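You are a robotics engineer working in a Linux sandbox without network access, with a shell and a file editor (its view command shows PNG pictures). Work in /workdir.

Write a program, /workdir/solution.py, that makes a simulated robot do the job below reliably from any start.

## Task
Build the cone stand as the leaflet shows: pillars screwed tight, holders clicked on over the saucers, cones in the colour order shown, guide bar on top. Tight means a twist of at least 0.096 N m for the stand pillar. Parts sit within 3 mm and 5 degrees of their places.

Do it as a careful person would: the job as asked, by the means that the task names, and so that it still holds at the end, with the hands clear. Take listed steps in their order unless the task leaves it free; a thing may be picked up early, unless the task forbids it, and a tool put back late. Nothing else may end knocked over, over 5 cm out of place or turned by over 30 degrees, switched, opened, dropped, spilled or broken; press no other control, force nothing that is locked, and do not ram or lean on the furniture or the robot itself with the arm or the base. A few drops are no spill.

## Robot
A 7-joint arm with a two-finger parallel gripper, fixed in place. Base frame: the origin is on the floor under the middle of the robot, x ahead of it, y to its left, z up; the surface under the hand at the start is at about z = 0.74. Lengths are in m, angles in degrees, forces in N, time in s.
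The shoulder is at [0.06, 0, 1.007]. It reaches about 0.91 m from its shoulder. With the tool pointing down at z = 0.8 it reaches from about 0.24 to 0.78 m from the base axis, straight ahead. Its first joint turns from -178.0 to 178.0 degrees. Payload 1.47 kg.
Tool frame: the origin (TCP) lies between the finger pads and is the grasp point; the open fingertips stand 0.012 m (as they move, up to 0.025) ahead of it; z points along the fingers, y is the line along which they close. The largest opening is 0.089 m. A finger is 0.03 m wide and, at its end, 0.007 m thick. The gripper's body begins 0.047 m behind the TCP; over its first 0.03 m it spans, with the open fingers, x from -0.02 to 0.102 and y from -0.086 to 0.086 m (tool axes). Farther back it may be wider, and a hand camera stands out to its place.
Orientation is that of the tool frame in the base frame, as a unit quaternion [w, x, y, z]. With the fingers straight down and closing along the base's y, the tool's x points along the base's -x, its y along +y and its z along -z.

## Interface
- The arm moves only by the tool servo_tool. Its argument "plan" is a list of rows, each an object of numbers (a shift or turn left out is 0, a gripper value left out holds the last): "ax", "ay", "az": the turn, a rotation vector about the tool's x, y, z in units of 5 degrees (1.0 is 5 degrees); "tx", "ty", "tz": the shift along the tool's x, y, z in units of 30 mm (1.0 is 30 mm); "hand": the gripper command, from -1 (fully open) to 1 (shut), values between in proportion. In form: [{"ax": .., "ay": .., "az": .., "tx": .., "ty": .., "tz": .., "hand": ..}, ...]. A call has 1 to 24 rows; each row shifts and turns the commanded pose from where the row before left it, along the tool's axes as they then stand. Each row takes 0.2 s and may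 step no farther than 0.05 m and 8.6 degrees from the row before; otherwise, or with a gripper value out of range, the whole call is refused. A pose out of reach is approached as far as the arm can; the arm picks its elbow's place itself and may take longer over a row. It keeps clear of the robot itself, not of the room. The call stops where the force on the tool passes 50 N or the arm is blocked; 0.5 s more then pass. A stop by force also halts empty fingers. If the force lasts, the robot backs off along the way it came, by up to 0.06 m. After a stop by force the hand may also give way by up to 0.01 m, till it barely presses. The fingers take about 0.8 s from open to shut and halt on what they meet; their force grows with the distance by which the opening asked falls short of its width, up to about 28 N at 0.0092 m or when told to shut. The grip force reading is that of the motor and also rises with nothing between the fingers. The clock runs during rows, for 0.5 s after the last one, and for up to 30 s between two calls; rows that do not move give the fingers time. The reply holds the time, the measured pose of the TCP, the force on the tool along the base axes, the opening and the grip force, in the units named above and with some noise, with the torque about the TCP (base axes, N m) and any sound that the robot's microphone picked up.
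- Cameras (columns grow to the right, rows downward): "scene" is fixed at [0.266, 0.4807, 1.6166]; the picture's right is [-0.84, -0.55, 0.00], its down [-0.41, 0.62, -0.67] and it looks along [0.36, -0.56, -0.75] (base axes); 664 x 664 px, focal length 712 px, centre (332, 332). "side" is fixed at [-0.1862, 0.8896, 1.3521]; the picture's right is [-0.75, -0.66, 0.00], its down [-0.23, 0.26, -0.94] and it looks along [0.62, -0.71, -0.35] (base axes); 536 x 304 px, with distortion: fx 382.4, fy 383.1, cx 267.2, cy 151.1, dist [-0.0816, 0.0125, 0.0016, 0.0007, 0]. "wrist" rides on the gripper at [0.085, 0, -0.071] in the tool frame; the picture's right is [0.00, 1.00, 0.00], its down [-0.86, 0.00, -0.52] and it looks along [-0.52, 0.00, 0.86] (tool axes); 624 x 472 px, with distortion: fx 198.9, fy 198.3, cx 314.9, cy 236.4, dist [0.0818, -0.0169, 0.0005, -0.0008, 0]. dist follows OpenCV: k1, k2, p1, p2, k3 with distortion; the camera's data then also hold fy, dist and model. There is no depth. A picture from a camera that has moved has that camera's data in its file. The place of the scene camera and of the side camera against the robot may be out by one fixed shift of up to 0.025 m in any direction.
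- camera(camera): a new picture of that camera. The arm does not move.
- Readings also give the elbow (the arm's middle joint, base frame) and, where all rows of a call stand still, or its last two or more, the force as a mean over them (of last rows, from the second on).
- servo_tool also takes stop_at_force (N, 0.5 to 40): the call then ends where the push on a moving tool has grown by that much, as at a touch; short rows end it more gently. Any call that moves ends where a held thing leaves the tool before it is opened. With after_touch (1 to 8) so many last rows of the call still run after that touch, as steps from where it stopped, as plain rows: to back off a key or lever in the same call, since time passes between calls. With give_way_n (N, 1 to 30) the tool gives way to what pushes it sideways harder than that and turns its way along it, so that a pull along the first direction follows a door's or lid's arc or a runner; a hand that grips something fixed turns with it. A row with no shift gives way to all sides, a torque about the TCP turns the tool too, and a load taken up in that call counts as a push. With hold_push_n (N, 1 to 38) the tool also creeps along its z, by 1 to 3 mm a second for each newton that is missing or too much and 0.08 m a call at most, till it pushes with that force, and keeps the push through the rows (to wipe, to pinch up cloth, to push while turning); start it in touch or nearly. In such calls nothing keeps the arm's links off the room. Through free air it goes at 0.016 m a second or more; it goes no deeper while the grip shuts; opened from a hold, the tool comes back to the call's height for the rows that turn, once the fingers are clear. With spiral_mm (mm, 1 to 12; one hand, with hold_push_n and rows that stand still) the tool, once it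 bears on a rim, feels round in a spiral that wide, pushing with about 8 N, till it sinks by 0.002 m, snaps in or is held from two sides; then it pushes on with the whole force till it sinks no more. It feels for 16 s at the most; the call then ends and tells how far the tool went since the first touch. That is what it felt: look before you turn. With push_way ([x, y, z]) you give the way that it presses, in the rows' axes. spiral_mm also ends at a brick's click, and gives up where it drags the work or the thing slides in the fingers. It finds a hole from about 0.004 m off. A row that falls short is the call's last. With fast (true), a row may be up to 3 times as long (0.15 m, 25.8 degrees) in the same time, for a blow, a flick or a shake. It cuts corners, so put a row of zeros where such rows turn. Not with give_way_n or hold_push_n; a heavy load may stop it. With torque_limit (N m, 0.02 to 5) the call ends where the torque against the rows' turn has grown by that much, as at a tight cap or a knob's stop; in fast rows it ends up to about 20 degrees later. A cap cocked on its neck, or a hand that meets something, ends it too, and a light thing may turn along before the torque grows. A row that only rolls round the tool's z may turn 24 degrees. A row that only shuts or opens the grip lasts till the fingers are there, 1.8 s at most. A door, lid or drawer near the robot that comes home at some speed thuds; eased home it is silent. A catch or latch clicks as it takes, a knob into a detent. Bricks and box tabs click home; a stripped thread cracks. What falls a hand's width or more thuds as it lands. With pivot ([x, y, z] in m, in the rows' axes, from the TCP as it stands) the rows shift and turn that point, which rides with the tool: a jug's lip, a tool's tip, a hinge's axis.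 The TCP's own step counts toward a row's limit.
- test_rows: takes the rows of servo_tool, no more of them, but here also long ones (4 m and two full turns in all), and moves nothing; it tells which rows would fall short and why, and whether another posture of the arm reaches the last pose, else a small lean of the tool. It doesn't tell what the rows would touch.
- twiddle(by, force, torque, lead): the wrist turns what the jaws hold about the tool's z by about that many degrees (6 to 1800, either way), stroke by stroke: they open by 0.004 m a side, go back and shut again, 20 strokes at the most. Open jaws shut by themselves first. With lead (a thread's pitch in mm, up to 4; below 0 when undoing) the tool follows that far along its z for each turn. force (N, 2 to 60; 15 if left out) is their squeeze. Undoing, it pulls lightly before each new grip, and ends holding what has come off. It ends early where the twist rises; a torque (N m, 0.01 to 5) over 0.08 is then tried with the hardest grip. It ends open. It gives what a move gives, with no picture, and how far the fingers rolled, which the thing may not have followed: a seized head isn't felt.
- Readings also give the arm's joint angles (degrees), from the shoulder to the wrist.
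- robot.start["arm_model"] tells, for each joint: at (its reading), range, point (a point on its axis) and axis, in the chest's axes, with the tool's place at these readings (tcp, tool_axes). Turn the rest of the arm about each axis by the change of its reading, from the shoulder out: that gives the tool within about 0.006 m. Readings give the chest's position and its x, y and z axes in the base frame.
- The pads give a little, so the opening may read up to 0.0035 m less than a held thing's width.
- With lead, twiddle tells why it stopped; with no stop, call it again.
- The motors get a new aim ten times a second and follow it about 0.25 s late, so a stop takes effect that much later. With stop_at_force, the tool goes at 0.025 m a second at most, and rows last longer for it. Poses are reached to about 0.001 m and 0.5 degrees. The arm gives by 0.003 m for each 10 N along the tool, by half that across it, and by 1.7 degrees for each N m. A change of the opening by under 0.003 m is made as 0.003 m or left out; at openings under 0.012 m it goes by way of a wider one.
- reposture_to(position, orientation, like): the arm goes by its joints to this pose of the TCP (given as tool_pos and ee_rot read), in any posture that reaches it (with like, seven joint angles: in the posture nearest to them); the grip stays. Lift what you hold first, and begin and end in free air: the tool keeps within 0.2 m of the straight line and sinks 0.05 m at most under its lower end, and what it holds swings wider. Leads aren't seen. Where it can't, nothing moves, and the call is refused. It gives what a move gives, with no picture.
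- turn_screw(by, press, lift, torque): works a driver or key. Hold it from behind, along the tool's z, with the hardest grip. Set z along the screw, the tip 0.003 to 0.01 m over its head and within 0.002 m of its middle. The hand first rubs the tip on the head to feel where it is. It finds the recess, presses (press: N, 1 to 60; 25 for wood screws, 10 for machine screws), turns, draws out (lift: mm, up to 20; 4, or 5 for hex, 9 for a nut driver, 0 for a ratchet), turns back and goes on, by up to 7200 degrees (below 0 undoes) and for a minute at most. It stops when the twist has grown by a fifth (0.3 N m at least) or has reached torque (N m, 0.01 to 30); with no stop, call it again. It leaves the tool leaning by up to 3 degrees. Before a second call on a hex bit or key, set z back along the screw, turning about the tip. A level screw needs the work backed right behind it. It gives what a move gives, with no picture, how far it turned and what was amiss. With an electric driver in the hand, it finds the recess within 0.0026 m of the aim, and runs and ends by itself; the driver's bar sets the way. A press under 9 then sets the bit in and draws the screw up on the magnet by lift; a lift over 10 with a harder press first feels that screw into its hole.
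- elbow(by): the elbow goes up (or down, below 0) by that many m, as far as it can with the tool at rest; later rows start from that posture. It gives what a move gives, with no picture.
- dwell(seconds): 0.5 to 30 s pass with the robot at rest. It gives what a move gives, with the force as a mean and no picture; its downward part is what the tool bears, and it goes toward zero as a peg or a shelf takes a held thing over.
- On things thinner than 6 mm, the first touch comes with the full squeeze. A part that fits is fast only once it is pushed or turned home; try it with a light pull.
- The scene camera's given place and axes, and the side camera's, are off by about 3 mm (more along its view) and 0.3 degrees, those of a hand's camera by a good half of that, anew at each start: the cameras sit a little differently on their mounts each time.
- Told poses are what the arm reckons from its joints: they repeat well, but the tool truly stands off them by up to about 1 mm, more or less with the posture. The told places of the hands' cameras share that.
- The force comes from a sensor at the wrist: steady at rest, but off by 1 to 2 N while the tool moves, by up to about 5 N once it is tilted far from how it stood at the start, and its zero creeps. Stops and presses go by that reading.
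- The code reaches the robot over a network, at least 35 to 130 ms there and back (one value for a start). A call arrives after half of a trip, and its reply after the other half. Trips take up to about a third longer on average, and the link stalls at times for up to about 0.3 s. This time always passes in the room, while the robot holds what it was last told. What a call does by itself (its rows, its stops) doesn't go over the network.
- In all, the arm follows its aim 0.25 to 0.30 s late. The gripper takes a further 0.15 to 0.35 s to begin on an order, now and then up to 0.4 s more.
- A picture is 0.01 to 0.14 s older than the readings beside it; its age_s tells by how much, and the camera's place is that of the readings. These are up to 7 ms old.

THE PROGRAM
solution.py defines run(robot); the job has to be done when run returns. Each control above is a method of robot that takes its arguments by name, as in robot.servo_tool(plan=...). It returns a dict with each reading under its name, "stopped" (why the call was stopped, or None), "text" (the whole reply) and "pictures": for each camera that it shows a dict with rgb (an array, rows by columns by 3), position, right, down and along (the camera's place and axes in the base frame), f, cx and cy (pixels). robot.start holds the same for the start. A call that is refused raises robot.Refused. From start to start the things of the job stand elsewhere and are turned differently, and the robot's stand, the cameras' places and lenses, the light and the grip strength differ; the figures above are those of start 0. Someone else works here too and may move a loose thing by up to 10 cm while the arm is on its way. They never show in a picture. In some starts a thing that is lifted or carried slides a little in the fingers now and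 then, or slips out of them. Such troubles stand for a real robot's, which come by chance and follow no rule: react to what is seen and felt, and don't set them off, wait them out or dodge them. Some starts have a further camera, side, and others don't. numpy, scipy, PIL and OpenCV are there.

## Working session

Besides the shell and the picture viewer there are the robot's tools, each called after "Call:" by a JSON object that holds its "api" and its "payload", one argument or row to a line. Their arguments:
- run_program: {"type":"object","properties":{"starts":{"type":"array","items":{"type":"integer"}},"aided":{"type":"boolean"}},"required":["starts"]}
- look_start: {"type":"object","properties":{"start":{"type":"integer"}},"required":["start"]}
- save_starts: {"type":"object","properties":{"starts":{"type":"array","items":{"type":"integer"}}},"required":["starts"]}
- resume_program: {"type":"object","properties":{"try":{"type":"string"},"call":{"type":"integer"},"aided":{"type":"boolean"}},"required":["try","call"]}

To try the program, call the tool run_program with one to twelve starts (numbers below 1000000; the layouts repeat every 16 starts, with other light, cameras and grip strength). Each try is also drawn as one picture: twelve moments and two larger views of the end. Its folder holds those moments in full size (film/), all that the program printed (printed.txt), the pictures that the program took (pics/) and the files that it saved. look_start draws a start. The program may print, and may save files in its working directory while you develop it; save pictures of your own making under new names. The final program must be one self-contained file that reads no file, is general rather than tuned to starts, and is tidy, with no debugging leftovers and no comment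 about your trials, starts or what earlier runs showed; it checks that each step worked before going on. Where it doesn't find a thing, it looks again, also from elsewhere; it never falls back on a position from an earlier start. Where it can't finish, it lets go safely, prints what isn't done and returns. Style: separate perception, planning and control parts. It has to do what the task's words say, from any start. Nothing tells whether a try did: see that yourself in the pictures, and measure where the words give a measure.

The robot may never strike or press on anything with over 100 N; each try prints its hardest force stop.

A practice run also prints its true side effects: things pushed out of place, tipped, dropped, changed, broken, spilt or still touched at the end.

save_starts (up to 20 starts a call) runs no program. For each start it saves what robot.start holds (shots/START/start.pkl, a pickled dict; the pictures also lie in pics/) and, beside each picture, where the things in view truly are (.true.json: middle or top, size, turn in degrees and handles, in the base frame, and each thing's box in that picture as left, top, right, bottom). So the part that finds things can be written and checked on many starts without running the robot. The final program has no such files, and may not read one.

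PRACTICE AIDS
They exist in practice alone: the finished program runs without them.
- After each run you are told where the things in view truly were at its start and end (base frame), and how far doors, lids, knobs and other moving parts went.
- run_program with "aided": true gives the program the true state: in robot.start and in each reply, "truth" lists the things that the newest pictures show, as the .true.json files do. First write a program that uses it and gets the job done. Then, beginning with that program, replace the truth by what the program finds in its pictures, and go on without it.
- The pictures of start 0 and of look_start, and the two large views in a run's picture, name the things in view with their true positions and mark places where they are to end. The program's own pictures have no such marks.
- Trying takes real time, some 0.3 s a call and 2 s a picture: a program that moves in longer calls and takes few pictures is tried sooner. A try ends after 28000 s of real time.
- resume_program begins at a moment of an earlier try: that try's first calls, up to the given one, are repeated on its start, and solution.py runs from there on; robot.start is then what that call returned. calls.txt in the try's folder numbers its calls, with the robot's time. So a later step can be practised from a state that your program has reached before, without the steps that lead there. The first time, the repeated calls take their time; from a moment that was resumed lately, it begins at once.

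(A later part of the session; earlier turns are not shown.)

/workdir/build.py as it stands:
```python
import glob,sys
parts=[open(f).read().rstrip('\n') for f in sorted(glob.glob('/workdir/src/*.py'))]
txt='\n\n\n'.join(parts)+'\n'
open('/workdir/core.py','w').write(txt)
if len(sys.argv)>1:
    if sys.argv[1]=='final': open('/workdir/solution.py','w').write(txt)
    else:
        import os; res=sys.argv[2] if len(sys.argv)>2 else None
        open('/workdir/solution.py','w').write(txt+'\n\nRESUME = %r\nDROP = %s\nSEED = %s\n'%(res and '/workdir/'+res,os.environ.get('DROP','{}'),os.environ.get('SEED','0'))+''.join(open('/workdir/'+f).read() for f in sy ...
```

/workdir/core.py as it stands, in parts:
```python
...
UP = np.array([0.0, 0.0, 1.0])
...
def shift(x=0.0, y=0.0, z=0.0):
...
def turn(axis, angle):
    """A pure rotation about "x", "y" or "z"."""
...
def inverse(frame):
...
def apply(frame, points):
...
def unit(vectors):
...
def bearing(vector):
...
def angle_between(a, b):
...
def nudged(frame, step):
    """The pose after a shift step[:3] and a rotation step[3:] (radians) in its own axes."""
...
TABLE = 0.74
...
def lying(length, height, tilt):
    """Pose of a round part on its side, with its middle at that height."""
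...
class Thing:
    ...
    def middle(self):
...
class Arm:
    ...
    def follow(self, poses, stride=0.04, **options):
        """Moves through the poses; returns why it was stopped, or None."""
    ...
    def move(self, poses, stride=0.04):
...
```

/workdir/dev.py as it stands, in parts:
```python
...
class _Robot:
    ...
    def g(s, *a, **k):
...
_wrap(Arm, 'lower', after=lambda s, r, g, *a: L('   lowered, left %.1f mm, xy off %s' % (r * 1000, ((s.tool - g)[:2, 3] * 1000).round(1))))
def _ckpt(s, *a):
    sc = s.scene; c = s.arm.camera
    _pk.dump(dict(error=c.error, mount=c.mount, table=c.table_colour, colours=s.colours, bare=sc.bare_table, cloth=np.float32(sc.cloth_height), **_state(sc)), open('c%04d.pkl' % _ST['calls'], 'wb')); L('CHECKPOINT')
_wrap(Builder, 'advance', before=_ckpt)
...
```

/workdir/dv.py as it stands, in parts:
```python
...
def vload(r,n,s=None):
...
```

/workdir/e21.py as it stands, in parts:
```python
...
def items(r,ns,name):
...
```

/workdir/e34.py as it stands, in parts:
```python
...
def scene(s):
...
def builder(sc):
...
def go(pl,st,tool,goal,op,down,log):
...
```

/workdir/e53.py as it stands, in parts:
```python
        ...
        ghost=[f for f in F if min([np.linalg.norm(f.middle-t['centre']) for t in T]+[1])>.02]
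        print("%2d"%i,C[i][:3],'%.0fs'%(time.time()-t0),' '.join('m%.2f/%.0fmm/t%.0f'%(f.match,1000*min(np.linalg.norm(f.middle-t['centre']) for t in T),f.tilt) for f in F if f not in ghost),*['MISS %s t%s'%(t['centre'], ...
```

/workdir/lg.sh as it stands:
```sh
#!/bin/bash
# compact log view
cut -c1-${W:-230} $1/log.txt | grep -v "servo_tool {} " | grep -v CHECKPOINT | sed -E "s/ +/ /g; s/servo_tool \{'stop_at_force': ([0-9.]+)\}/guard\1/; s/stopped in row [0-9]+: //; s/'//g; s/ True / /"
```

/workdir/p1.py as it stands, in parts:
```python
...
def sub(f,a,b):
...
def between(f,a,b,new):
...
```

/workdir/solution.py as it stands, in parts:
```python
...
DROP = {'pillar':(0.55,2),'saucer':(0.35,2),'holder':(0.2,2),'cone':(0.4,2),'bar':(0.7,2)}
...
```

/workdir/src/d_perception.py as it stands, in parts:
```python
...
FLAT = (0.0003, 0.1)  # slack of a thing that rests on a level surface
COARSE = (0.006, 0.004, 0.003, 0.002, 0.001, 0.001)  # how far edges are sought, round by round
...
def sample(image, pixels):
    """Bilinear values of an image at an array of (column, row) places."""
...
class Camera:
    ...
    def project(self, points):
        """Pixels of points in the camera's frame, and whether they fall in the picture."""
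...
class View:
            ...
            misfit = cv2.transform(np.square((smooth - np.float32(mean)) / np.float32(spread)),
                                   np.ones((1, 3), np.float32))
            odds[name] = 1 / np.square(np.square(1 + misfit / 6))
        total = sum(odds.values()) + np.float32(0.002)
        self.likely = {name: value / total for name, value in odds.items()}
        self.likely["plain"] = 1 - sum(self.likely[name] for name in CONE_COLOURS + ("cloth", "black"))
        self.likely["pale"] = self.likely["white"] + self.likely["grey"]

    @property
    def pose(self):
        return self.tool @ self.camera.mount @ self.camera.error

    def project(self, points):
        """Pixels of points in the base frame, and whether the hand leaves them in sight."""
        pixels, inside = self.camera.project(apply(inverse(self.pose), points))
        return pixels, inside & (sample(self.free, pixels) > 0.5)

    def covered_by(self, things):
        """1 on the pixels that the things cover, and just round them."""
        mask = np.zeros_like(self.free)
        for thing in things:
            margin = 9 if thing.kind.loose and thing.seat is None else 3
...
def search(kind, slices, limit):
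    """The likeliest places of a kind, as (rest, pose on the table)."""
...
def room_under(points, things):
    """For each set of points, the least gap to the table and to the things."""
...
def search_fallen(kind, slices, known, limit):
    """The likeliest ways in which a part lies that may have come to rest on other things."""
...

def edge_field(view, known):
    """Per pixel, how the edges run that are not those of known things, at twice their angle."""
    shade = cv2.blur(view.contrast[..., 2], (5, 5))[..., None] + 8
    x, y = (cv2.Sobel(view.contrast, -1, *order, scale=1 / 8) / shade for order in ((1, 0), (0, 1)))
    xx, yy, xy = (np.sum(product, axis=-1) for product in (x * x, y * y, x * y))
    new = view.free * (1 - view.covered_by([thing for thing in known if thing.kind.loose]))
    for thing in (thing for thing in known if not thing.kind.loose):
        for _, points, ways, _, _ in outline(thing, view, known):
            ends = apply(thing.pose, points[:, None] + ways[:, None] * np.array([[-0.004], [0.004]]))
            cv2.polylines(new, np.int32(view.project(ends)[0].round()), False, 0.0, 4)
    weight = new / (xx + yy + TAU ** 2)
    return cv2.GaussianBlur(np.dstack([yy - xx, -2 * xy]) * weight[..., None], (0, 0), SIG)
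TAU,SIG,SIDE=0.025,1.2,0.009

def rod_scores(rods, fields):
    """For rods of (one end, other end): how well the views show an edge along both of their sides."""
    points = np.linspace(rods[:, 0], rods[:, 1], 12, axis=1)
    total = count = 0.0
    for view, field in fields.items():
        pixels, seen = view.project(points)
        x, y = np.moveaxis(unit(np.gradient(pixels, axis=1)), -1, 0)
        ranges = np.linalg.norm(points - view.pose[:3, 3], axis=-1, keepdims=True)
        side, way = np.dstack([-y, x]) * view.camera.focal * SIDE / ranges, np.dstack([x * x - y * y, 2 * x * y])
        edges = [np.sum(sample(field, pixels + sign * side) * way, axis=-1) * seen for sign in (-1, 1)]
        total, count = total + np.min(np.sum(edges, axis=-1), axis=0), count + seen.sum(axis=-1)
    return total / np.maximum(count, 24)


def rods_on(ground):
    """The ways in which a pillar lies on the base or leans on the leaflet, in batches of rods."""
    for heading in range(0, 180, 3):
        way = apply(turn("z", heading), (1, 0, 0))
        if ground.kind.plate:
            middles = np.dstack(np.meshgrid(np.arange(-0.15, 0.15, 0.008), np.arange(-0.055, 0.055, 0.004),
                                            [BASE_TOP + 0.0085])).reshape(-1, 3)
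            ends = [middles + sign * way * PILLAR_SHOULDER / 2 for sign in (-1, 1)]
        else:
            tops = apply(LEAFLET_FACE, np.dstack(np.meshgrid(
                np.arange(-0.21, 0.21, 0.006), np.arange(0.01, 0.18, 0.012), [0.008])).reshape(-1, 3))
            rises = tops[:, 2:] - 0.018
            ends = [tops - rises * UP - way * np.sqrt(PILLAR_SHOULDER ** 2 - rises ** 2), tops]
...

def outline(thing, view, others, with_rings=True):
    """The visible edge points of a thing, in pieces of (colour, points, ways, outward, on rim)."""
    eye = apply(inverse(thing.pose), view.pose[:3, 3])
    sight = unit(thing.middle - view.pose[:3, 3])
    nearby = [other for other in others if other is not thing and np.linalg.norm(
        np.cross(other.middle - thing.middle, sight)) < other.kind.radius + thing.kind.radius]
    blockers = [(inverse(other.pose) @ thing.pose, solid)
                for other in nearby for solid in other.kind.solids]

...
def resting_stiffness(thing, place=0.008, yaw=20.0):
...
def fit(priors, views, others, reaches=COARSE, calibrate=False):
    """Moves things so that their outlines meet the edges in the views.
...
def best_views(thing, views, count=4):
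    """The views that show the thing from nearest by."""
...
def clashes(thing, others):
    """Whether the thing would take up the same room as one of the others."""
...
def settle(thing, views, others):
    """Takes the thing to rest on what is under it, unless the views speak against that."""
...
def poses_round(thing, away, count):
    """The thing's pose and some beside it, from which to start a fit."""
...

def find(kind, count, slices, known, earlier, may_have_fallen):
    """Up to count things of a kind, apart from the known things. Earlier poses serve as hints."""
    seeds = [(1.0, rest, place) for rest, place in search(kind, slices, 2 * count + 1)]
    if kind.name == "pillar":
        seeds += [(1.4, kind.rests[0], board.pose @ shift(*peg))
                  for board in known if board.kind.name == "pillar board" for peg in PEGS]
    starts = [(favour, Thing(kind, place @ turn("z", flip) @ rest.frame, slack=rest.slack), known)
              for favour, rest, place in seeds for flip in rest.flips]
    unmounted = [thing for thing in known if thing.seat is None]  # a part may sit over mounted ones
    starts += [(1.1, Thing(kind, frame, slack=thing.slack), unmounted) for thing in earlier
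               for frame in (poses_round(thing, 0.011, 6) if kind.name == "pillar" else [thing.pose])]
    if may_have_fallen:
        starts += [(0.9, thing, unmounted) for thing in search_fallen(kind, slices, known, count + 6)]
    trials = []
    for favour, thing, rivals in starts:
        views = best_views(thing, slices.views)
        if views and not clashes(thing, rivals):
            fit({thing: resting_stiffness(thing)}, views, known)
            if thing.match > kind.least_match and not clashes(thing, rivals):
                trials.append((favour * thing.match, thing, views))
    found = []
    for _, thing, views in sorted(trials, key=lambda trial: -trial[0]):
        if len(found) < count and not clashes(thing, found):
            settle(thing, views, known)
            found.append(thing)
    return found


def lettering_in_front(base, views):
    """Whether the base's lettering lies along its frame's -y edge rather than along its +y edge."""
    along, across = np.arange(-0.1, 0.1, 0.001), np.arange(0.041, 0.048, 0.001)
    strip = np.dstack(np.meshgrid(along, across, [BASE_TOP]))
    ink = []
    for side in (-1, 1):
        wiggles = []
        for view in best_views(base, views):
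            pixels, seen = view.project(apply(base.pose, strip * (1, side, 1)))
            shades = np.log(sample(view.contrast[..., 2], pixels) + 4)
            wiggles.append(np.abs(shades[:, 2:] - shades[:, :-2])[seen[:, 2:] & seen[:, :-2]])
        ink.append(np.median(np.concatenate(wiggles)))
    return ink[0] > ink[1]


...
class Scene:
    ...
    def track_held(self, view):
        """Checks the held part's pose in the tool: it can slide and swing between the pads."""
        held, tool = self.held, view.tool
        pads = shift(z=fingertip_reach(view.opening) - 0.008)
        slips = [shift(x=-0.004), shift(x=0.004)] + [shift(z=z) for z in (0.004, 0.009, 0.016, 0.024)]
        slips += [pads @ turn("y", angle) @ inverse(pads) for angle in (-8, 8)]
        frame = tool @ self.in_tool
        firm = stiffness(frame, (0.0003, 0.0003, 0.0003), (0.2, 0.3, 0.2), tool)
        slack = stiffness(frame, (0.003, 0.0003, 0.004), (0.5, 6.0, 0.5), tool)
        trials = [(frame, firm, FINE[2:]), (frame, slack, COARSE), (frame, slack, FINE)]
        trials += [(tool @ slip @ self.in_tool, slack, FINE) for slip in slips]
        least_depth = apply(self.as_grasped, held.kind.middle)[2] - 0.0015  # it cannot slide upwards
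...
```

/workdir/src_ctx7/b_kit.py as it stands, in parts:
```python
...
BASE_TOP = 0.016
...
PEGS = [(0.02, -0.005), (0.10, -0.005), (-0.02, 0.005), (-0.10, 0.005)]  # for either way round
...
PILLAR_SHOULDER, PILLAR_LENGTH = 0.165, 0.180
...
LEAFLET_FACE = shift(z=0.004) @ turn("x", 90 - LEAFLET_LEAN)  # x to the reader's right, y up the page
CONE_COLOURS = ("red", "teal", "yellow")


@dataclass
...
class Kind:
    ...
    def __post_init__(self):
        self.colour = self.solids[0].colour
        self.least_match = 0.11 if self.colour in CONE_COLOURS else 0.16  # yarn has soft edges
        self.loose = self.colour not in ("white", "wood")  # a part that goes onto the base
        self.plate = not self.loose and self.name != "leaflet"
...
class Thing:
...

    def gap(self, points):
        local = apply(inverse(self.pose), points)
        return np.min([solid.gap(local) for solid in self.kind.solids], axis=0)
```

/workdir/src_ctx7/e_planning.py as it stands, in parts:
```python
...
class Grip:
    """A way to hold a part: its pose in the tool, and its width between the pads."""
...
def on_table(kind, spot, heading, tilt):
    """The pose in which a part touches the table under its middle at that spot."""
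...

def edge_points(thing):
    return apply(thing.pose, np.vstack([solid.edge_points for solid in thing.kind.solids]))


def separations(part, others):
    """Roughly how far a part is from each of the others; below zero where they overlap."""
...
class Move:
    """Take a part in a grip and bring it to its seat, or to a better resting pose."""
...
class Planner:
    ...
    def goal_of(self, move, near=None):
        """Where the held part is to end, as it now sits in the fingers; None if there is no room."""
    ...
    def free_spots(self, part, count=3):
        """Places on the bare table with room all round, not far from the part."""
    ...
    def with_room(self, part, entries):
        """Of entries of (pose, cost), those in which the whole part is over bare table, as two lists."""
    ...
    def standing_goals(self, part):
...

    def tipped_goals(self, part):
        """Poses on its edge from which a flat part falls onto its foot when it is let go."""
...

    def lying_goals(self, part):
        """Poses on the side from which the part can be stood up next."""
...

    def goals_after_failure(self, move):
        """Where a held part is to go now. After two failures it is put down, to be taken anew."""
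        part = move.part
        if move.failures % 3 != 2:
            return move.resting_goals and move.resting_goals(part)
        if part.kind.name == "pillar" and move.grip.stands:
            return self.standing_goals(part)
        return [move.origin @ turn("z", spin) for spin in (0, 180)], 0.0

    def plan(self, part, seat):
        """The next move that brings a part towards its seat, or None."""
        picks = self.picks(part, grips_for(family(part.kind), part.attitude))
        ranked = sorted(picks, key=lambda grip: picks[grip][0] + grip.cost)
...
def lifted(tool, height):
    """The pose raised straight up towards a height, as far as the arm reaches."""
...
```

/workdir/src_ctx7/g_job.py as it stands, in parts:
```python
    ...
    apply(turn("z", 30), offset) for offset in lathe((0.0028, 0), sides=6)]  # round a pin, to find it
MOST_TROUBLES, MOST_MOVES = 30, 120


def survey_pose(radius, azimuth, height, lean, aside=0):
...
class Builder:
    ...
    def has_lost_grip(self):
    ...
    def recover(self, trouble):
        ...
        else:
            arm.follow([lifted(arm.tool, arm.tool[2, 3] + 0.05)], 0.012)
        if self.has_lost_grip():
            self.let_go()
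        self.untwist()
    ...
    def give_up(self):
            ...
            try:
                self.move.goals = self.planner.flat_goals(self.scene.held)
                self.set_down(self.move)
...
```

```bash
cd /workdir && cat > p2.py <<'E'
from p1 import *
f='d_perception.py'
between(f,'def edge_field(','def outline(','''def edge_field(view, known):
    """Per pixel, how the edges run that are not those of known things, at twice their angle."""
    shade = cv2.blur(view.contrast[..., 2], (5, 5))[..., None] + 8
    x, y = (cv2.Sobel(view.contrast, -1, *order, scale=1 / 8) / shade for order in ((1, 0), (0, 1)))
    xx, yy, xy = (np.sum(product, axis=-1) for product in (x * x, y * y, x * y))
    new = view.free * (1 - view.covered_by([thing for thing in known if thing.kind.loose]))
    for thing in (thing for thing in known if not thing.kind.loose):
        for _, points, ways, _, _ in outline(thing, view, known):
            ends = apply(thing.pose, points[:, None] + ways[:, None] * np.array([[-0.004], [0.004]]))
            cv2.polylines(new, np.int32(view.project(ends)[0].round()), False, 0.0, 4)
    weight = new / (xx + yy + 0.025 ** 2)
    return cv2.GaussianBlur(np.dstack([yy - xx, -2 * xy]) * weight[..., None], (0, 0), 1.2)


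def rod_scores(rods, fields):
    """For rods of (one end, other end): how well the views show an edge along both of their sides."""
    points = np.linspace(rods[:, 0], rods[:, 1], 12, axis=1)
    total = count = 0.0
    for view, field in fields.items():
        pixels, seen = view.project(points)
        x, y = np.moveaxis(unit(np.gradient(pixels, axis=1)), -1, 0)
        ranges = np.linalg.norm(points - view.pose[:3, 3], axis=-1, keepdims=True)
        side = np.dstack([-y, x]) * view.camera.focal * 0.009 / ranges
        way = np.dstack([x * x - y * y, 2 * x * y]) * seen[..., None]
        edges = [np.sum(sample(field, pixels + sign * side) * way, axis=(1, 2)) for sign in (-1, 1)]
        total, count = total + np.minimum(*edges), count + seen.sum(axis=1)
    return total / np.maximum(count, 24)


def rods_on(ground, heading):
    """The ways in which a pillar with a heading lies on the base, or leans on the leaflet."""
    def grid(xs, ys, z):
        return np.dstack(np.meshgrid(np.arange(*xs), np.arange(*ys), [z])).reshape(-1, 3)

    way = apply(turn("z", heading), (1, 0, 0))
    if ground.kind.plate:
        middles = grid((-0.15, 0.15, 0.008), (-0.055, 0.055, 0.004), BASE_TOP + 0.0085)
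        ends = [middles + sign * way * PILLAR_SHOULDER / 2 for sign in (-1, 1)]
    else:
        tops = apply(LEAFLET_FACE, grid((-0.21, 0.21, 0.006), (0.01, 0.17, 0.012), 0.008))
        rises = tops[:, 2:] - 0.018
        ends = [tops - rises * UP - way * np.sqrt(PILLAR_SHOULDER ** 2 - rises ** 2), tops]
    return apply(ground.pose, np.stack(ends, axis=1))


def along(middle, axis):
    """A frame at a point, with its z along an axis and its y level."""
    return pose(middle) @ turn("z", bearing(axis)) @ turn("y", angle_between(axis, UP))


def combed(pillar, views, known):
    """The best fit from many starts round a pillar, whose shadow looks much like it."""
    random, (height, tilt) = np.random.default_rng(0), pillar.slack
    spreads = np.array([1.5 * height, 0.022, 0.03, 0.08, np.radians(1.5 * tilt), 0])
    for share, count in ((1.0, 40), (0.6, 20), (0.3, 20)):
        frame = along(pillar.middle, pillar.pose[:3, 2])
        steps = share * spreads * random.uniform(-1, 1, (count, 6))
        copies = [Thing(pillar.kind, nudged(frame, step) @ turn("z", spin) @ pose(-pillar.kind.middle),
                        slack=pillar.slack)
                  for step, spin in zip(steps, itertools.cycle((30, 10, 30, 50, 30)))]
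        for copy in copies:
            fit({copy: resting_stiffness(copy)}, views, known, COARSE[1:5])
        pillar = max(copies + [pillar], key=lambda copy: copy.match + copy.support)
    return pillar


def search_on_white(kind, views, known):
    """Pillars on ground of their own colour, where only their edges show them."""
    fields, found = {view: edge_field(view, known) for view in views}, []
    for ground in (thing for thing in known if thing.kind.colour == "white"):
        batches = [rods_on(ground, heading) for heading in range(0, 180, 3)]
        rods, scores = np.vstack(batches), np.hstack([rod_scores(batch, fields) for batch in batches])
        for _ in range(4):
            rod = rods[scores.argmax()]
            pillar = Thing(kind, along(rod.mean(axis=0), rod[1] - rod[0]) @ pose(-kind.middle),
                           slack=FLAT if ground.kind.plate else (0.004, 6.0))
            if scores.max() > 0.27 and (near := best_views(pillar, views)):
                found.append(combed(pillar, near, known))
            scores[np.linalg.norm((rods - rod).mean(axis=1), axis=1) < 0.02] = -1
    return [pillar for pillar in found if pillar.support > 0.25]


''')
between(f,'def find(','def lettering_in_front','''def is_borne(thing, known):
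    """Whether there is something for a thing to rest on; a pillar is too long to stay up anywhere."""
    points = edge_points(thing)
    return room_under(points, [] if thing.kind.name == "pillar" else known) < 0.035


def distinct(trials, count):
    """The best things among trials of (merit, thing), each with a place of its own."""
    found = []
    for _, thing in sorted(trials, key=lambda trial: -trial[0]):
        if len(found) < count and not clashes(thing, found):
            found.append(thing)
    return found


def find(kind, count, slices, known, earlier, may_have_fallen):
    """Up to count things of a kind, apart from the known things. Earlier poses serve as hints."""
    seeds = [(1.0, rest, place) for rest, place in search(kind, slices, 2 * count + 1)]
    if kind.name == "pillar":
        seeds += [(1.4, kind.rests[0], board.pose @ shift(*peg))
                  for board in known if board.kind.name == "pillar board" for peg in PEGS]
    starts = [(favour, Thing(kind, place @ turn("z", flip) @ rest.frame, slack=rest.slack), known)
              for favour, rest, place in seeds for flip in rest.flips]
    unmounted = [thing for thing in known if thing.seat is None]  # a part may sit over mounted ones
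    starts += [(1.1, Thing(kind, frame, slack=thing.slack), unmounted) for thing in earlier
               for frame in (poses_round(thing, 0.011, 6) if kind.name == "pillar" else [thing.pose])]
    if may_have_fallen:
        starts += [(0.9, thing, unmounted) for thing in search_fallen(kind, slices, known, count + 6)]
    trials = []
    for favour, thing, rivals in starts:
        views = best_views(thing, slices.views)
        if views and not clashes(thing, rivals):
            fit({thing: resting_stiffness(thing)}, views, known)
            if thing.match > kind.least_match and not clashes(thing, rivals) and is_borne(thing, known):
                trials.append((favour * thing.match, thing))
    sure = [thing for thing in distinct(trials, count) if thing.match > 0.3]
    if kind.name == "pillar" and may_have_fallen and len(sure) < count:
        trials += [(1.1 * pillar.match, pillar)
                   for pillar in search_on_white(kind, slices.views, known + sure)]
    found = distinct(trials, count)
    for thing in found:
        settle(thing, best_views(thing, slices.views) or slices.views, known)
    return found


''')
sub('e_planning.py','''def edge_points(thing):
    return apply(thing.pose, np.vstack([solid.edge_points for solid in thing.kind.solids]))


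''','')
sub('b_kit.py','''    def gap(self, points):
        local''','''    @property
    def edge_points(self):
        return apply(self.pose, np.vstack([solid.edge_points for solid in self.kind.solids]))

    def gap(self, points):
        local''')
sub('b_kit.py','''        self.least_match = 0.11 if self.colour in CONE_COLOURS else 0.16  # yarn has soft edges
''','''        self.least_match = LEAST_MATCHES.get(self.colour, 0.16)
''')
sub('b_kit.py','''CONE_COLOURS = ("red", "teal", "yellow")
''','''CONE_COLOURS = ("red", "teal", "yellow")
LEAST_MATCHES = {"plain": 0.21, **dict.fromkeys(CONE_COLOURS, 0.11)}  # yarn has soft edges
''')
sub(f,'''    points = edge_points(thing)
    return room_under(points, [] if thing.kind.name == "pillar" else known) < 0.035''','''    if thing.kind.name == "pillar":
        return room_under(thing.edge_points, []) < 0.04
    return room_under(thing.edge_points, known) < 0.025''')
import re
t=open('src/e_planning.py').read(); t=re.sub(r'\bedge_points\((\w+)\)',r'\1.edge_points',t); open('src/e_planning.py','w').write(t)
E
python p2.py; grep -n "edge_points" src/e_planning.py src/g_job.py; sed -i "s/'m%.2f\/%.0fmm\/t%.0f'%(f.match,/'m%.2f s%.2f\/%.0fmm\/t%.0f'%(f.match,f.support,/" e53.py
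(timeout 570 python e53.py 0 > a.log 2>&1 &  timeout 570 python e53.py 1 > b.log 2>&1; wait); sort -n a.log b.log
```

```text
src/e_planning.py:157:    return np.array([min(other.gap(part.edge_points).min(), part.gap(other.edge_points).min())
src/e_planning.py:173:    points, tops = part.edge_points, []
src/e_planning.py:335:        edges = part.kind.solids[0].edge_points
 0 (27, 14, 16) 11s m0.38 s0.29/0mm/t0 m0.52 s0.41/1mm/t99
 1 (27, 14, 51) 10s m0.43 s0.38/1mm/t90 MISS [0.428, -0.354, 0.857] t1 GHOST [ 0.34 -0.35  0.75] m0.28 t90
 2 (27, 14, 68) 10s m0.48 s0.39/1mm/t90 m0.38 s0.33/0mm/t0
 3 (27, 14, 83) 8s m0.44 s0.38/1mm/t90 m0.43 s0.31/1mm/t0
 4 (27, 14, 98) 9s m0.40 s0.31/2mm/t90 m0.38 s0.32/0mm/t0
 5 (27, 14, 154) 9s m0.55 s0.47/16mm/t91 m0.46 s0.39/1mm/t90
 6 (28, 14, 13) 10s m0.34 s0.30/0mm/t0 m0.37 s0.37/1mm/t90
 7 (28, 14, 26) 9s m0.44 s0.41/1mm/t90
 8 (28, 14, 41) 9s m0.44 s0.33/1mm/t0
 9 (28, 4, 19) 9s m0.44 s0.39/2mm/t90
10 (28, 4, 34) 9s m0.46 s0.28/3mm/t90
11 (32, 4, 8) 9s m0.42 s0.39/2mm/t90
12 (32, 4, 15) 26s m0.45 s0.40/15mm/t90
13 (32, 4, 22) 25s m0.46 s0.35/16mm/t91
14 (32, 4, 29) 9s m0.51 s0.42/2mm/t90
15 (33, 4, 8) 9s m0.61 s0.45/2mm/t90
16 (33, 4, 15) 8s m0.54 s0.47/1mm/t90
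17 (33, 4, 22) 7s m0.54 s0.43/1mm/t90
18 (33, 4, 29) 9s m0.61 s0.47/1mm/t90
19 (33, 4, 36) 8s m0.55 s0.49/1mm/t90
20 (38, 39, 13) 10s m0.34 s0.29/1mm/t0 m0.45 s0.27/2mm/t90
21 (38, 39, 26) 17s  MISS [0.349, -0.035, 0.748] t90 GHOST [ 0.78 -0.03  0.74] m0.42 t90
22 (38, 39, 63) 8s m0.44 s0.36/1mm/t90
23 (38, 41, 13) 10s m0.39 s0.34/0mm/t0 m0.48 s0.44/0mm/t86
24 (38, 41, 37) 9s m0.32 s0.26/0mm/t0
25 (38, 41, 45) 8s m0.38 s0.26/0mm/t0
26 (39, 51, 19) 9s m0.28 s0.27/1mm/t94
27 (39, 51, 25) 7s m0.39 s0.39/1mm/t94
28 (39, 51, 32) 8s m0.47 s0.38/1mm/t94
29 (39, 51, 39) 7s m0.36 s0.32/1mm/t94
30 (39, 51, 46) 7s m0.50 s0.34/1mm/t93
31 (39, 51, 53) 8s m0.44 s0.36/1mm/t90
32 (40, 64, 13) 25s m0.33 s0.27/0mm/t0 m0.35 s0.33/1mm/t90
33 (40, 64, 19) 27s m0.34 s0.26/1mm/t0 m0.40 s0.35/1mm/t90
34 (40, 67, 13) 10s m0.39 s0.33/1mm/t0 m0.50 s0.43/1mm/t86
35 (40, 67, 22) 10s m0.39 s0.35/5mm/t0 m0.45 s0.44/1mm/t86
36 (40, 67, 30) 10s m0.53 s0.45/1mm/t86 MISS [0.765, 0.154, 0.816] t54
37 (40, 67, 37) 25s m0.53 s0.46/1mm/t86 m0.32 s0.28/10mm/t53
38 (40, 67, 57) 24s m0.43 s0.32/16mm/t90 MISS [0.767, 0.148, 0.817] t53
39 (40, 70, 19) 29s m0.28 s0.30/16mm/t90
40 (40, 70, 26) 25s m0.36 s0.33/16mm/t90
41 (40, 70, 42) 23s m0.33 s0.30/16mm/t90
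42 (40, 70, 49) 8s m0.50 s0.37/2mm/t90
43 (40, 73, 16) 12s m0.29 s0.26/1mm/t0 m0.28 s0.20/1mm/t0
```

```bash
cd /workdir && cat > p2.py <<'E'
from p1 import *
f='d_perception.py'
sub(f,'scores.max() > 0.27','scores.max() > 0.24')
sub(f,'''    return [pillar for pillar in found if pillar.support > 0.25]
''','''    return [pillar for pillar in found
            if pillar.support > 0.25 and room_under(pillar.edge_points, known) > -0.004]
''')
sub(f,'''    sure = [thing for thing in distinct(trials, count) if thing.match > 0.3]''','''    sure = [thing for thing in distinct(trials, count) if thing.match > 0.275]''')
sub(f,'''(1.1 * pillar.match, pillar)
                   for pillar in search_on_white(kind, slices.views, known + sure)]''','''(pillar.match, pillar) for pillar in search_on_white(kind, slices.views, known + sure)]''')
E
python p2.py; L="1 12 13 21 26 32 33 36 37 38 39 40 41 43"
(timeout 570 python e53.py 0 $L > a.log 2>&1 &  timeout 570 python e53.py 1 $L > b.log 2>&1; wait); sort -n a.log b.log; cat e8.py | head -20
```

```text
 1 (27, 14, 51) 10s m0.43 s0.38/1mm/t90 MISS [0.428, -0.354, 0.857] t1 GHOST [ 0.34 -0.35  0.75] m0.28 t90
12 (32, 4, 15) 27s m0.45 s0.40/15mm/t90
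13 (32, 4, 22) 26s  MISS [0.769, -0.11, 0.748] t90
21 (38, 39, 26) 9s m0.28 s0.29/2mm/t90
26 (39, 51, 19) 8s m0.28 s0.27/1mm/t94
32 (40, 64, 13) 37s m0.33 s0.27/0mm/t0 m0.35 s0.33/1mm/t90
33 (40, 64, 19) 30s m0.34 s0.26/1mm/t0 m0.40 s0.35/1mm/t90
36 (40, 67, 30) 9s m0.53 s0.45/1mm/t86 MISS [0.765, 0.154, 0.816] t54
37 (40, 67, 37) 25s m0.53 s0.46/1mm/t86 MISS [0.765, 0.154, 0.816] t54
38 (40, 67, 57) 24s m0.43 s0.32/16mm/t90 MISS [0.767, 0.148, 0.817] t53
39 (40, 70, 19) 33s m0.28 s0.30/16mm/t90
40 (40, 70, 26) 34s m0.36 s0.33/16mm/t90
41 (40, 70, 42) 27s m0.33 s0.30/16mm/t90
43 (40, 73, 16) 26s m0.29 s0.26/1mm/t0 m0.28 s0.20/1mm/t0
from dv import *
import e3
for s in map(int,sys.argv[1:]):
    vs=dviews(s,range(9)); T=dtruth(s); t0=time.time(); sc=Scene(); sc.take_stock(vs[:6]); sc.calibrate(vs); sc.take_stock(vs)
    e,b=e3.err(sc.one('base'),T)
    print('S',s,'%.0fs'%(time.time()-t0),sc.missing(),'base',e.round(1),'yaw %.1f'%wrap(bearing(sc.one('base').pose[:,0])-b['yaw']),''.join(c[0] for c in read_colour_order(sc.one('leaflet'),vs) or '?'),'minmatch',' '.join('%s%.2f'%(k[:3],min(t.match for t in sc.things if k in t.kind.name)) for k in('leaf','board','bar','saucer','holder',' cone','pillar')))
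    for t in sc.things[1:]:
        e,b=e3.err(t,T)
        if np.abs(e[:2]).max()>2.2 or (abs(e[2])>2.2 and 'board' not in t.kind.name) or abs(t.tilt-b['tilt'])>4.5 or t.match<.2: print('   ',t.kind.name,e.round(1),'m%.2f tilt %.0f/%d'%(t.match,t.tilt,b['tilt']))
    pickle.dump(([(t.kind.name,t.pose,t.slack) for t in sc.things],sc.bare_table,sc.cloth_height),open(f'v/s{s}.pkl','wb'))
```

```bash
cd /workdir && cat > p2.py <<'E'
from p1 import *
f='d_perception.py'
sub(f,'''    return [pillar for pillar in found
            if pillar.support > 0.25 and room_under(pillar.edge_points, known) > -0.004]
''','''    return [pillar for pillar in found if pillar.support > 0.25 and pillar.middle[2] > TABLE + 0.005]
''')
# track_held: wider swings for a pillar
sub(f,'''        slips += [pads @ turn("y", angle) @ inverse(pads) for angle in (-8, 8)]
''','''        swings = (-16, -8, 8, 16) if held.kind.name == "pillar" else (-8, 8)
        slips += [pads @ turn("y", angle) @ inverse(pads) for angle in swings]
''')
E
python p2.py; grep -n "STOCK v30\|STOCK v22" -A6 runs/040_start67/log.txt | cut -c1-150 | head -20; W=170 ./lg.sh runs/040_start67 | grep -v "guard\|lowered" | tail -75 | head -60
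```

```text
35:  75  188.7 STOCK v22-27 missing [] base 0.56
36-  75  188.7       pillar m0.39 err [ 0.9 -0.3 -5. ] tilt 0/0 [0.693 0.152 0.846]
37-  75  188.7       pillar m0.45 err [-0.9  0.2 -0.4] tilt 86/87 [0.542 0.147 0.754]
38-  75  188.7 CHECKPOINT
39-  75  188.7 PICK pillar [0.693 0.152 0.846] mount cost 0.0 lean 0 w 0.017
40-  76  210.7      servo_tool {} [0.5245, -0.4655, 1.0008] F [0.0, -0.2, -0.1] w 0.0368 J2 24 J3 -22 J7 -7 
41-  79  217.1   v28 refine True pillar m0.34 err [-1.3 -1.8 -5. ] tilt 0/0
--
51: 100  253.0 STOCK v30-35 missing [] base 0.56
52- 100  253.0       pillar m0.53 err [-1.  -0.4  0.5] tilt 86/87 [0.542 0.147 0.755]
53- 100  253.0       MISSED stand pillar [0.765, 0.154, 0.816] 54
54- 100  253.0 CHECKPOINT
55- 102  274.3      servo_tool {} [0.5999, -0.3774, 1.0711] F [0.3, -0.4, 0.1] w 0.04 J2 23 J3 -17 J7 -4 
56- 105  280.5   v36 track True base m0.47 err [ 0.6  0.1 -0. ] tilt 0/0 yaw 0.1
57- 109  287.9      servo_tool {'stop_at_force': 4.0} [0.6923, 0.1516, 0.9047] F [0.1, -0.1, 0.0] w 0.04 J2 39 J3 -0 J7 -0 
 217 533.3 MISSED stand pillar [0.767, 0.148, 0.817] 53
 235 584.2 STOCK v57-71 missing [pillar] base 0.53
 235 584.2 pillar m0.47 err [ 0.2 -0.8 0.6] tilt 90/90 [0.624 0.21 0.758]
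 235 584.2 MISSED stand pillar [0.767, 0.148, 0.817] 53
 235 584.2 PICK pillar [0.624 0.21 0.758] mount cost 3.1 lean 40 w 0.018
 239 616.1 v72 refine pillar m0.42 err [ 0.4 -0.7 0.6] tilt 90/90
 241 618.1 v73 refine pillar m0.25 err [-0.5 -4.2 0.6] tilt 90/90
 241 618.1 ends False [np.float64(0.25), np.float64(0.17)]
 247 627.6 v74 held s0.15 pillar m0.18 err [-0.1 0.4 0.8] tilt 90/90 <- [ 0.5 0.3 -0.3] tilt 90/90
 250 636.9 v75 held s0.12 pillar m0.18 err [-0.2 1.1 0.1] tilt 0/0 <- [-0.2 1.1 0.1] tilt 0/0
 250 636.9 v75 track base m0.23 err [-1. 2.3 -0.1] tilt 0/0 yaw 1.2
 255 642.2 v76 held s0.11 pillar m0.14 err [-0.9 0.7 -0.2] tilt 0/0 <- [-0.9 0.7 -0.2] tilt 0/0
 255 642.2 v76 track False base m0.23 err [-1. 2.3 -0.1] tilt 0/0 yaw 1.2
 255 642.2 TROUBLE the base is not where it was
 260 657.4 v77 held s0.12 pillar m0.14 err [0.2 0.1 0.7] tilt 75/75 <- [0.2 0.1 0.7] tilt 75/75
 262 660.4 v78 held s0.12 pillar m0.14 err [0.6 0.1 1.5] tilt 75/75 <- [0.6 0.1 1.5] tilt 75/75
 264 663.3 v79 held s0.11 pillar m0.13 err [ 0.3 -0.4 1.4] tilt 75/75 <- [ 0.3 -0.4 1.3] tilt 75/75
 264 663.3 STOCK v77-79 missing [] base 0.23
 264 663.3 pillar m0.43 err [-14. 133.1 -14.7] tilt 121/53 [0.753 0.281 0.802]
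 267 682.1 v80 held s0.13 pillar m0.20 err [-0.3 2.7 2.2] tilt 8/1 <- [ 0.3 -0.4 0.6] tilt 0/1
 267 682.1 v80 track base m0.15 err [ 1. 0.8 -0.2] tilt 0/0 yaw 0.7
 269 685.3 v81 held s0.16 pillar m0.25 err [-0.9 5.4 2.5] tilt 7/7 <- [-0.1 1.5 1.8] tilt 0/7
 269 685.3 v81 track base m0.28 err [-0.6 -0.1 -0.6] tilt 0/0 yaw 0.1
 347 779.6 TROUBLE the pillar did not go on
 350 789.5 reposture_to {} [0.4696, 0.0899, 1.1397] F [0.2, -0.2, -0.9] w 0.0196 J2 -10 J3 1 J7 0 
 350 789.5 TROUBLE there is no room to put the pillar down as it is held
 354 801.1 v82 held s0.14 pillar m0.22 err [6.8 0.1 2.6] tilt 0/15 <- [6.8 0. 2.6] tilt 0/15
 354 801.1 v82 track base m0.13 err [ 6.9 -0.3 -0.5] tilt 0/0 yaw 0.4
 357 804.4 v83 held s0.12 pillar m0.17 err [ 5.7 -0.6 -21.4] tilt 0/15 <- [ 5.7 -0.6 -21.4] tilt 0/15
 357 804.4 v83 track False base m0.13 err [ 6.9 -0.3 -0.5] tilt 0/0 yaw 0.4
 357 804.4 TROUBLE the base is not where it was
 360 814.9 reposture_to {} [0.4679, 0.1017, 1.1399] F [0.3, -0.3, -0.8] w 0.0196 J2 -10 J3 -3 J7 1 
 362 818.7 v84 held s0.12 pillar m0.14 err [ 17.7 -12.8 -6.6] tilt 89/74 <- [ 17.6 -12.8 -6.6] tilt 89/74
 364 821.6 v85 held s0.14 pillar m0.20 err [22. -0.4 -6.4] tilt 89/74 <- [22. -0.4 -6.4] tilt 89/74
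 366 824.6 v86 held s0.13 pillar m0.15 err [17.8 11.8 -6.7] tilt 89/74 <- [17.9 11.8 -6.7] tilt 89/74
 366 824.6 STOCK v84-86 missing [] base 0.13
 366 824.6 pillar m0.30 err [-13.3 138.8 -12. ] tilt 125/54 [0.754 0.286 0.804]
 369 844.9 v87 held s0.14 pillar m0.19 err [ 3.2 5.1 -21.9] tilt 0/15 <- [ 3.2 5.1 -22. ] tilt 0/15
 369 844.9 v87 track base m0.29 err [-2.5 -1.6 -0.2] tilt 0/0 yaw -0.2
 372 848.6 v88 held s0.15 pillar m0.21 err [ 3.9 5.3 -20.8] tilt 0/15 <- [ 3.8 5.4 -20.7] tilt 0/15
 372 848.6 v88 track base m0.40 err [-3.2 -1.5 -0.4] tilt 0/0 yaw -0.7
 449 927.7 TROUBLE the pillar did not go on
 452 936.9 reposture_to {} [0.4708, 0.0863, 1.1397] F [0.3, -0.3, -0.8] w 0.0196 J2 -10 J3 -4 J7 0 
 455 943.6 v89 held s0.12 pillar m0.17 err [ 4.2 -7. -21.2] tilt 7/15 <- [ 3.6 -6. -20.2] tilt 0/15
 455 943.6 TROUBLE there is no room to put the pillar down as it is held
 456 947.2 TROUBLE there is no room to put the pillar down as it is held
 457 950.4 TROUBLE there is no room to put the pillar down as it is held
 458 953.7 TROUBLE there is no room to put the pillar down as it is held
 459 957.1 TROUBLE there is no room to put the pillar down as it is held
 460 960.4 TROUBLE there is no room to put the pillar down as it is held
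Traceback (most recent call last):
 File "solution.py", line 2539, in run
 try: _run(robot)
 ~~~~^^^^^^^
 File "solution.py", line 2420, in run
 builder.build()
 ~~~~~~~~~~~~~^^
 File "solution.py", line 2403, in build
 self.advance(self.open_steps()[0])
 ~~~~~~~~~~~~^^^^^^^^^^^^^^^^^^^^^^
```

```bash
cd /workdir && W=190 ./lg.sh runs/040_start67 | sed -n 14,62p
```

```text
 47 115.2 pillar m0.38 err [ 0.3 -0.5 0. ] tilt 0/0 [ 0.717 -0.285 0.839]
 47 115.2 pillar m0.50 err [-0.6 -0.4 0.2] tilt 86/87 [0.542 0.147 0.754]
 47 115.2 PICK pillar [ 0.717 -0.285 0.839] mount cost 0.5 lean 7 w 0.017
 50 138.9 v19 refine pillar m0.48 err [-0. -0.1 0. ] tilt 0/0
 52 140.4 v20 refine pillar m0.47 err [ 0.1 -0.1 0. ] tilt 0/0
 53 144.2 guard4.0 [0.7179, -0.2853, 0.8941] F [0.2, -0.1, 0.1] w 0.0368 J2 52 J3 -0 J7 -25 
 53 144.2 lowered, left 0.1 mm, xy off [ 0.8 -0.2]
 55 148.5 guard5.0 [0.7175, -0.2848, 0.9331] F [-0.2, -0.5, -1.2] w 0.0168 J2 52 J3 -0 J7 -25 
 56 148.5 v21 held s0.35 pillar m0.47 err [0.6 0.1 0. ] tilt 0/0 <- [ 0.7 0.2 -0.1] tilt 0/0
 57 148.5 DROPPED pillar [0.6921, 0.1514, 0.9447]
 58 155.8 TROUBLE a move was stopped: test drop
 59 158.9 guard5.0 [0.6927, 0.1517, 0.9941] F [-0.1, -0.3, 0.0] w 0.0 J2 30 J3 5 J7 4 the held thing left the tool; the commanded pose is n
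 59 158.9 TROUBLE a move was stopped: the held thing left the tool; the commanded pose is now the measured one
 75 188.7 STOCK v22-27 missing [] base 0.56
 75 188.7 pillar m0.39 err [ 0.9 -0.3 -5. ] tilt 0/0 [0.693 0.152 0.846]
 75 188.7 pillar m0.45 err [-0.9 0.2 -0.4] tilt 86/87 [0.542 0.147 0.754]
 75 188.7 PICK pillar [0.693 0.152 0.846] mount cost 0.0 lean 0 w 0.017
 79 217.1 v28 refine pillar m0.34 err [-1.3 -1.8 -5. ] tilt 0/0
 81 219.1 v29 refine pillar m0.36 err [-2.1 -2. -4.9] tilt 0/0
 82 222.9 guard4.0 [0.6909, 0.1504, 0.8998] F [0.0, -0.2, 0.1] w 0.0368 J2 39 J3 1 J7 -18 
 82 222.9 lowered, left -1.3 mm, xy off [1. 0.4]
 84 225.5 guard5.0 [0.6916, 0.1509, 0.9048] F [-0.1, 0.0, 2.7] w 0.0168 J2 39 J3 1 J7 -18 TOUCH
 85 226.6 guard4.0 [0.6902, 0.15, 0.9006] F [0.9, 0.4, 2.9] w 0.0168 J2 39 J3 1 J7 -18 
 85 226.6 lowered, left -0.7 mm, xy off [-0.4 -0.5]
 85 226.6 TROUBLE the part is held back
 100 253.0 STOCK v30-35 missing [] base 0.56
 100 253.0 pillar m0.53 err [-1. -0.4 0.5] tilt 86/87 [0.542 0.147 0.755]
 100 253.0 MISSED stand pillar [0.765, 0.154, 0.816] 54
 105 280.5 v36 track base m0.47 err [ 0.6 0.1 -0. ] tilt 0/0 yaw 0.1
 109 287.9 guard4.0 [0.6923, 0.1516, 0.9047] F [0.1, -0.1, 0.0] w 0.04 J2 39 J3 -0 J7 -0 
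 109 287.9 lowered, left -1.3 mm, xy off [0. 0.1]
 110 290.6 twiddle {by: 1800, force: 15, torque: 0.13, lead: 1.25} [0.6924, 0.1517, 0.905] F [0.3, 0.0, 0.0] w 0.0 J2 39 J3 -0 J7 -0 fingers rolled: 0.0 | strokes: 0 | stopped:
 111 292.8 twiddle {by: 1800, force: 15, torque: 0.13, lead: 1.25} [0.6924, 0.1517, 0.905] F [0.2, -0.2, 0.2] w 0.0 J2 39 J3 -0 J7 -0 fingers rolled: 0.0 | strokes: 0 | stopped
 112 294.9 twiddle {by: 1800, force: 15, torque: 0.13, lead: 1.25} [0.6924, 0.1517, 0.905] F [0.1, -0.2, 0.2] w 0.0 J2 39 J3 -0 J7 -0 fingers rolled: 0.0 | strokes: 0 | stopped
 113 297.1 twiddle {by: 1800, force: 15, torque: 0.13, lead: 1.25} [0.6924, 0.1517, 0.905] F [0.2, 0.0, 0.2] w 0.0 J2 39 J3 -0 J7 -0 fingers rolled: 0.0 | strokes: 0 | stopped:
 114 299.2 twiddle {by: 1800, force: 15, torque: 0.13, lead: 1.25} [0.6924, 0.1517, 0.905] F [0.2, -0.5, 0.2] w 0.0 J2 39 J3 -0 J7 -0 fingers rolled: 0.0 | strokes: 0 | stopped
 114 299.2 TROUBLE the pillar could not be fastened
 127 322.6 STOCK v37-42 missing [] base 0.47
 127 322.6 pillar m0.53 err [-0.6 -0.7 -0.4] tilt 86/87 [0.542 0.146 0.754]
 127 322.6 pillar m0.18 err [-5.8 34.4 21.3] tilt 0/54 [0.759 0.188 0.837]
 127 322.6 MISSED stand pillar [0.765, 0.154, 0.816] 54
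 127 322.6 PICK pillar [0.759 0.188 0.837] mount cost 0.5 lean 7 w 0.017
 131 349.1 v43 refine pillar m0.19 err [-4.4 30.9 21.1] tilt 0/54
 133 350.2 v44 refine pillar m0.18 err [-4.3 30.9 20.9] tilt 0/54
 135 354.8 guard4.0 [0.7616, 0.1843, 0.8928] F [0.2, -0.3, 0.2] w 0.0368 J2 55 J3 -1 J7 14 
 135 354.8 lowered, left 0.9 mm, xy off [ 0.7 -0.3]
 137 357.7 TROUBLE the fingers did not get the pillar
 151 384.1 STOCK v45-50 missing [] base 0.47
 151 384.1 pillar m0.46 err [-1. 0. 0.1] tilt 86/87 [0.542 0.147 0.754]
```

```bash
cd /workdir && cat > p2.py <<'E'
from p1 import *
f='e_planning.py'
between(f,'    def tipped_goals(','    def lying_goals(','''    def tilted_goals(self, part, tolls):
        """Poses on the free table; tolls gives the tilts that will do, each with its cost."""
        entries = [(on_table(part.kind, spot, heading, tilt) @ turn("z", spin), cost + toll)
                   for cost, spot in self.free_spots(part) for heading in range(0, 360, 30)
                   for tilt, toll in tolls.items() for spin in (0, 180)]
        return self.with_room(part, entries)

    def tipped_goals(self, part):
        """Poses on its edge from which a flat part falls onto its foot when it is let go."""
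        return self.tilted_goals(part, {tilt: tilt / 40 for tilt in (20, 40, 55, 68, 72, 76)})

    def flat_goals(self, part):
        """Poses with the same side up as now."""
        tilt = min(part.kind.level_tilts, key=lambda tilt: abs(tilt - part.tilt))
        return self.tilted_goals(part, {tilt: 0.0})

    def any_goals(self, part):
        """Poses at any tilt, best those in which the part rests; a pillar is safest lying."""
        rests = part.kind.level_tilts[part.kind.name == "pillar":]
        return self.tilted_goals(part, {tilt: min(abs(tilt - rest) for rest in rests) / 20
                                        for tilt in (*rests, 20, 40, 60, 75, 105, 130, 160)})

''')
between(f,'    def goals_after_failure(','    def plan(','''    def goals_after_failure(self, move):
        """Where a held part is to go now. After two failures it is put down, to be taken anew."""
        part = move.part
        if move.failures < 2:
            return move.resting_goals and move.resting_goals(part)
        if move.failures > 2:
            return self.any_goals(part)
        if part.kind.name == "pillar" and move.grip.stands:
            return self.standing_goals(part)
        return [move.origin @ turn("z", spin) for spin in (0, 180)], 0.0

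''')
f='g_job.py'
sub(f,'''            arm.follow([lifted(arm.tool, arm.tool[2, 3] + 0.05)], 0.012)
        if self.has_lost_grip():
''','''            arm.follow([lifted(arm.tool, arm.tool[2, 3] + 0.07)], 0.012)
        if self.has_lost_grip() or (scene.held and move.failures >= MOST_FAILURES):
''')
sub(f,'''MOST_TROUBLES, MOST_MOVES = 30, 120
''','''MOST_TROUBLES, MOST_MOVES = 30, 120
MOST_FAILURES = 6  # with one part in the hand
''')
sub(f,'self.planner.flat_goals(self.scene.held)','self.planner.any_goals(self.scene.held)')
E
python p2.py; sed -n 1,12p e47.py; cat > e56.py <<'E'
from e38 import *
for r,s,n in ((40,67,89),(40,67,83),(40,67,74)):
    v,sc,d=vload(r,n,s); B=builder(sc); t0=time.time(); g=B.planner.any_goals(sc.held)
    grip=Grip(sc.in_tool,.018,0); m=Move(sc.held,grip,None,0,None,None,g,0); goal=B.planner.goal_of(m)
    print(len(g[0]),None if goal is None else (goal[:3,3].round(2),angle_between(goal[:3,2],UP),angle_between((goal@inverse(sc.in_tool))[:3,2],-UP)),time.time()-t0)
E
timeout 300 python e56.py
```

```text
from e34 import *
def ck(r,s,c):
    d=pickle.load(open(f'{rundir(r,s)}/c{c:04d}.pkl','rb')); sc=Scene(); sc.bare_table,sc.cloth_height=d['bare'],d['cloth']
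    sc.things=[Thing(KINDS[k],P,slack=sl,seat=se) for k,P,sl,se,h in d['things']]; B=builder(sc); B.colours=d['colours']; return B
if __name__=='__main__':
    B=ck(38,39,98); sc,pl=B.scene,B.planner; p=sc.loose('pillar')[0]; m=pl.plan(p,B.open_steps()[0][0][1])
    print(m.pick.round(2), polar(m.pick).round(2), m.opening)
    for h in (0,.02,.04,.06,.08,.11):
        t=lifted(m.pick,m.pick[2,3]+h); a=arm_posture(t[None]); print(h,t[2,3].round(3),a.spare.round(3),a.last_joint.round(),np.round(pl.gaps(t[None],hand_spheres(m.opening)),4).ravel())
    goal=lifted(m.pick,m.pick[2,3]+.11); start=survey_pose(*SURVEY[-1]); sp=hand_spheres(m.opening)
    for cost,stops in pl.detours(start,goal)[::25]:
        legs=[sweep(a,b) for a,b in zip(stops,stops[1:])]; poses=np.array([stops[1]]+legs[1]+legs[2]+legs[3]); a=arm_posture(poses)
576 (array([0.52, 0.13, 0.75]), np.float64(90.0), np.float64(25.914663263306064)) 1.3743939399719238
576 (array([0.52, 0.13, 0.75]), np.float64(90.0), np.float64(25.885772452073088)) 1.191321611404419
576 (array([0.52, 0.13, 0.75]), np.float64(90.0), np.float64(39.93385342476873)) 1.1890199184417725
```

```bash
cd /workdir && python - <<'E'
t=open('dev.py').read()
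t=t.replace("def _ckpt(s, *a):\n","def _ckpt(s, *a):\n    if DROP.get('stop') == a[0][0][0]: raise RuntimeError('stopped as asked at ' + DROP['stop'])\n")
open('dev.py','w').write(t)
E
DROP="{'pillar':(0.7,2),'stop':'saucer'}" SEED=1 python build.py dev.py && python -c "import ast;ast.parse(open('solution.py').read())"
```

```text
(no output)
```

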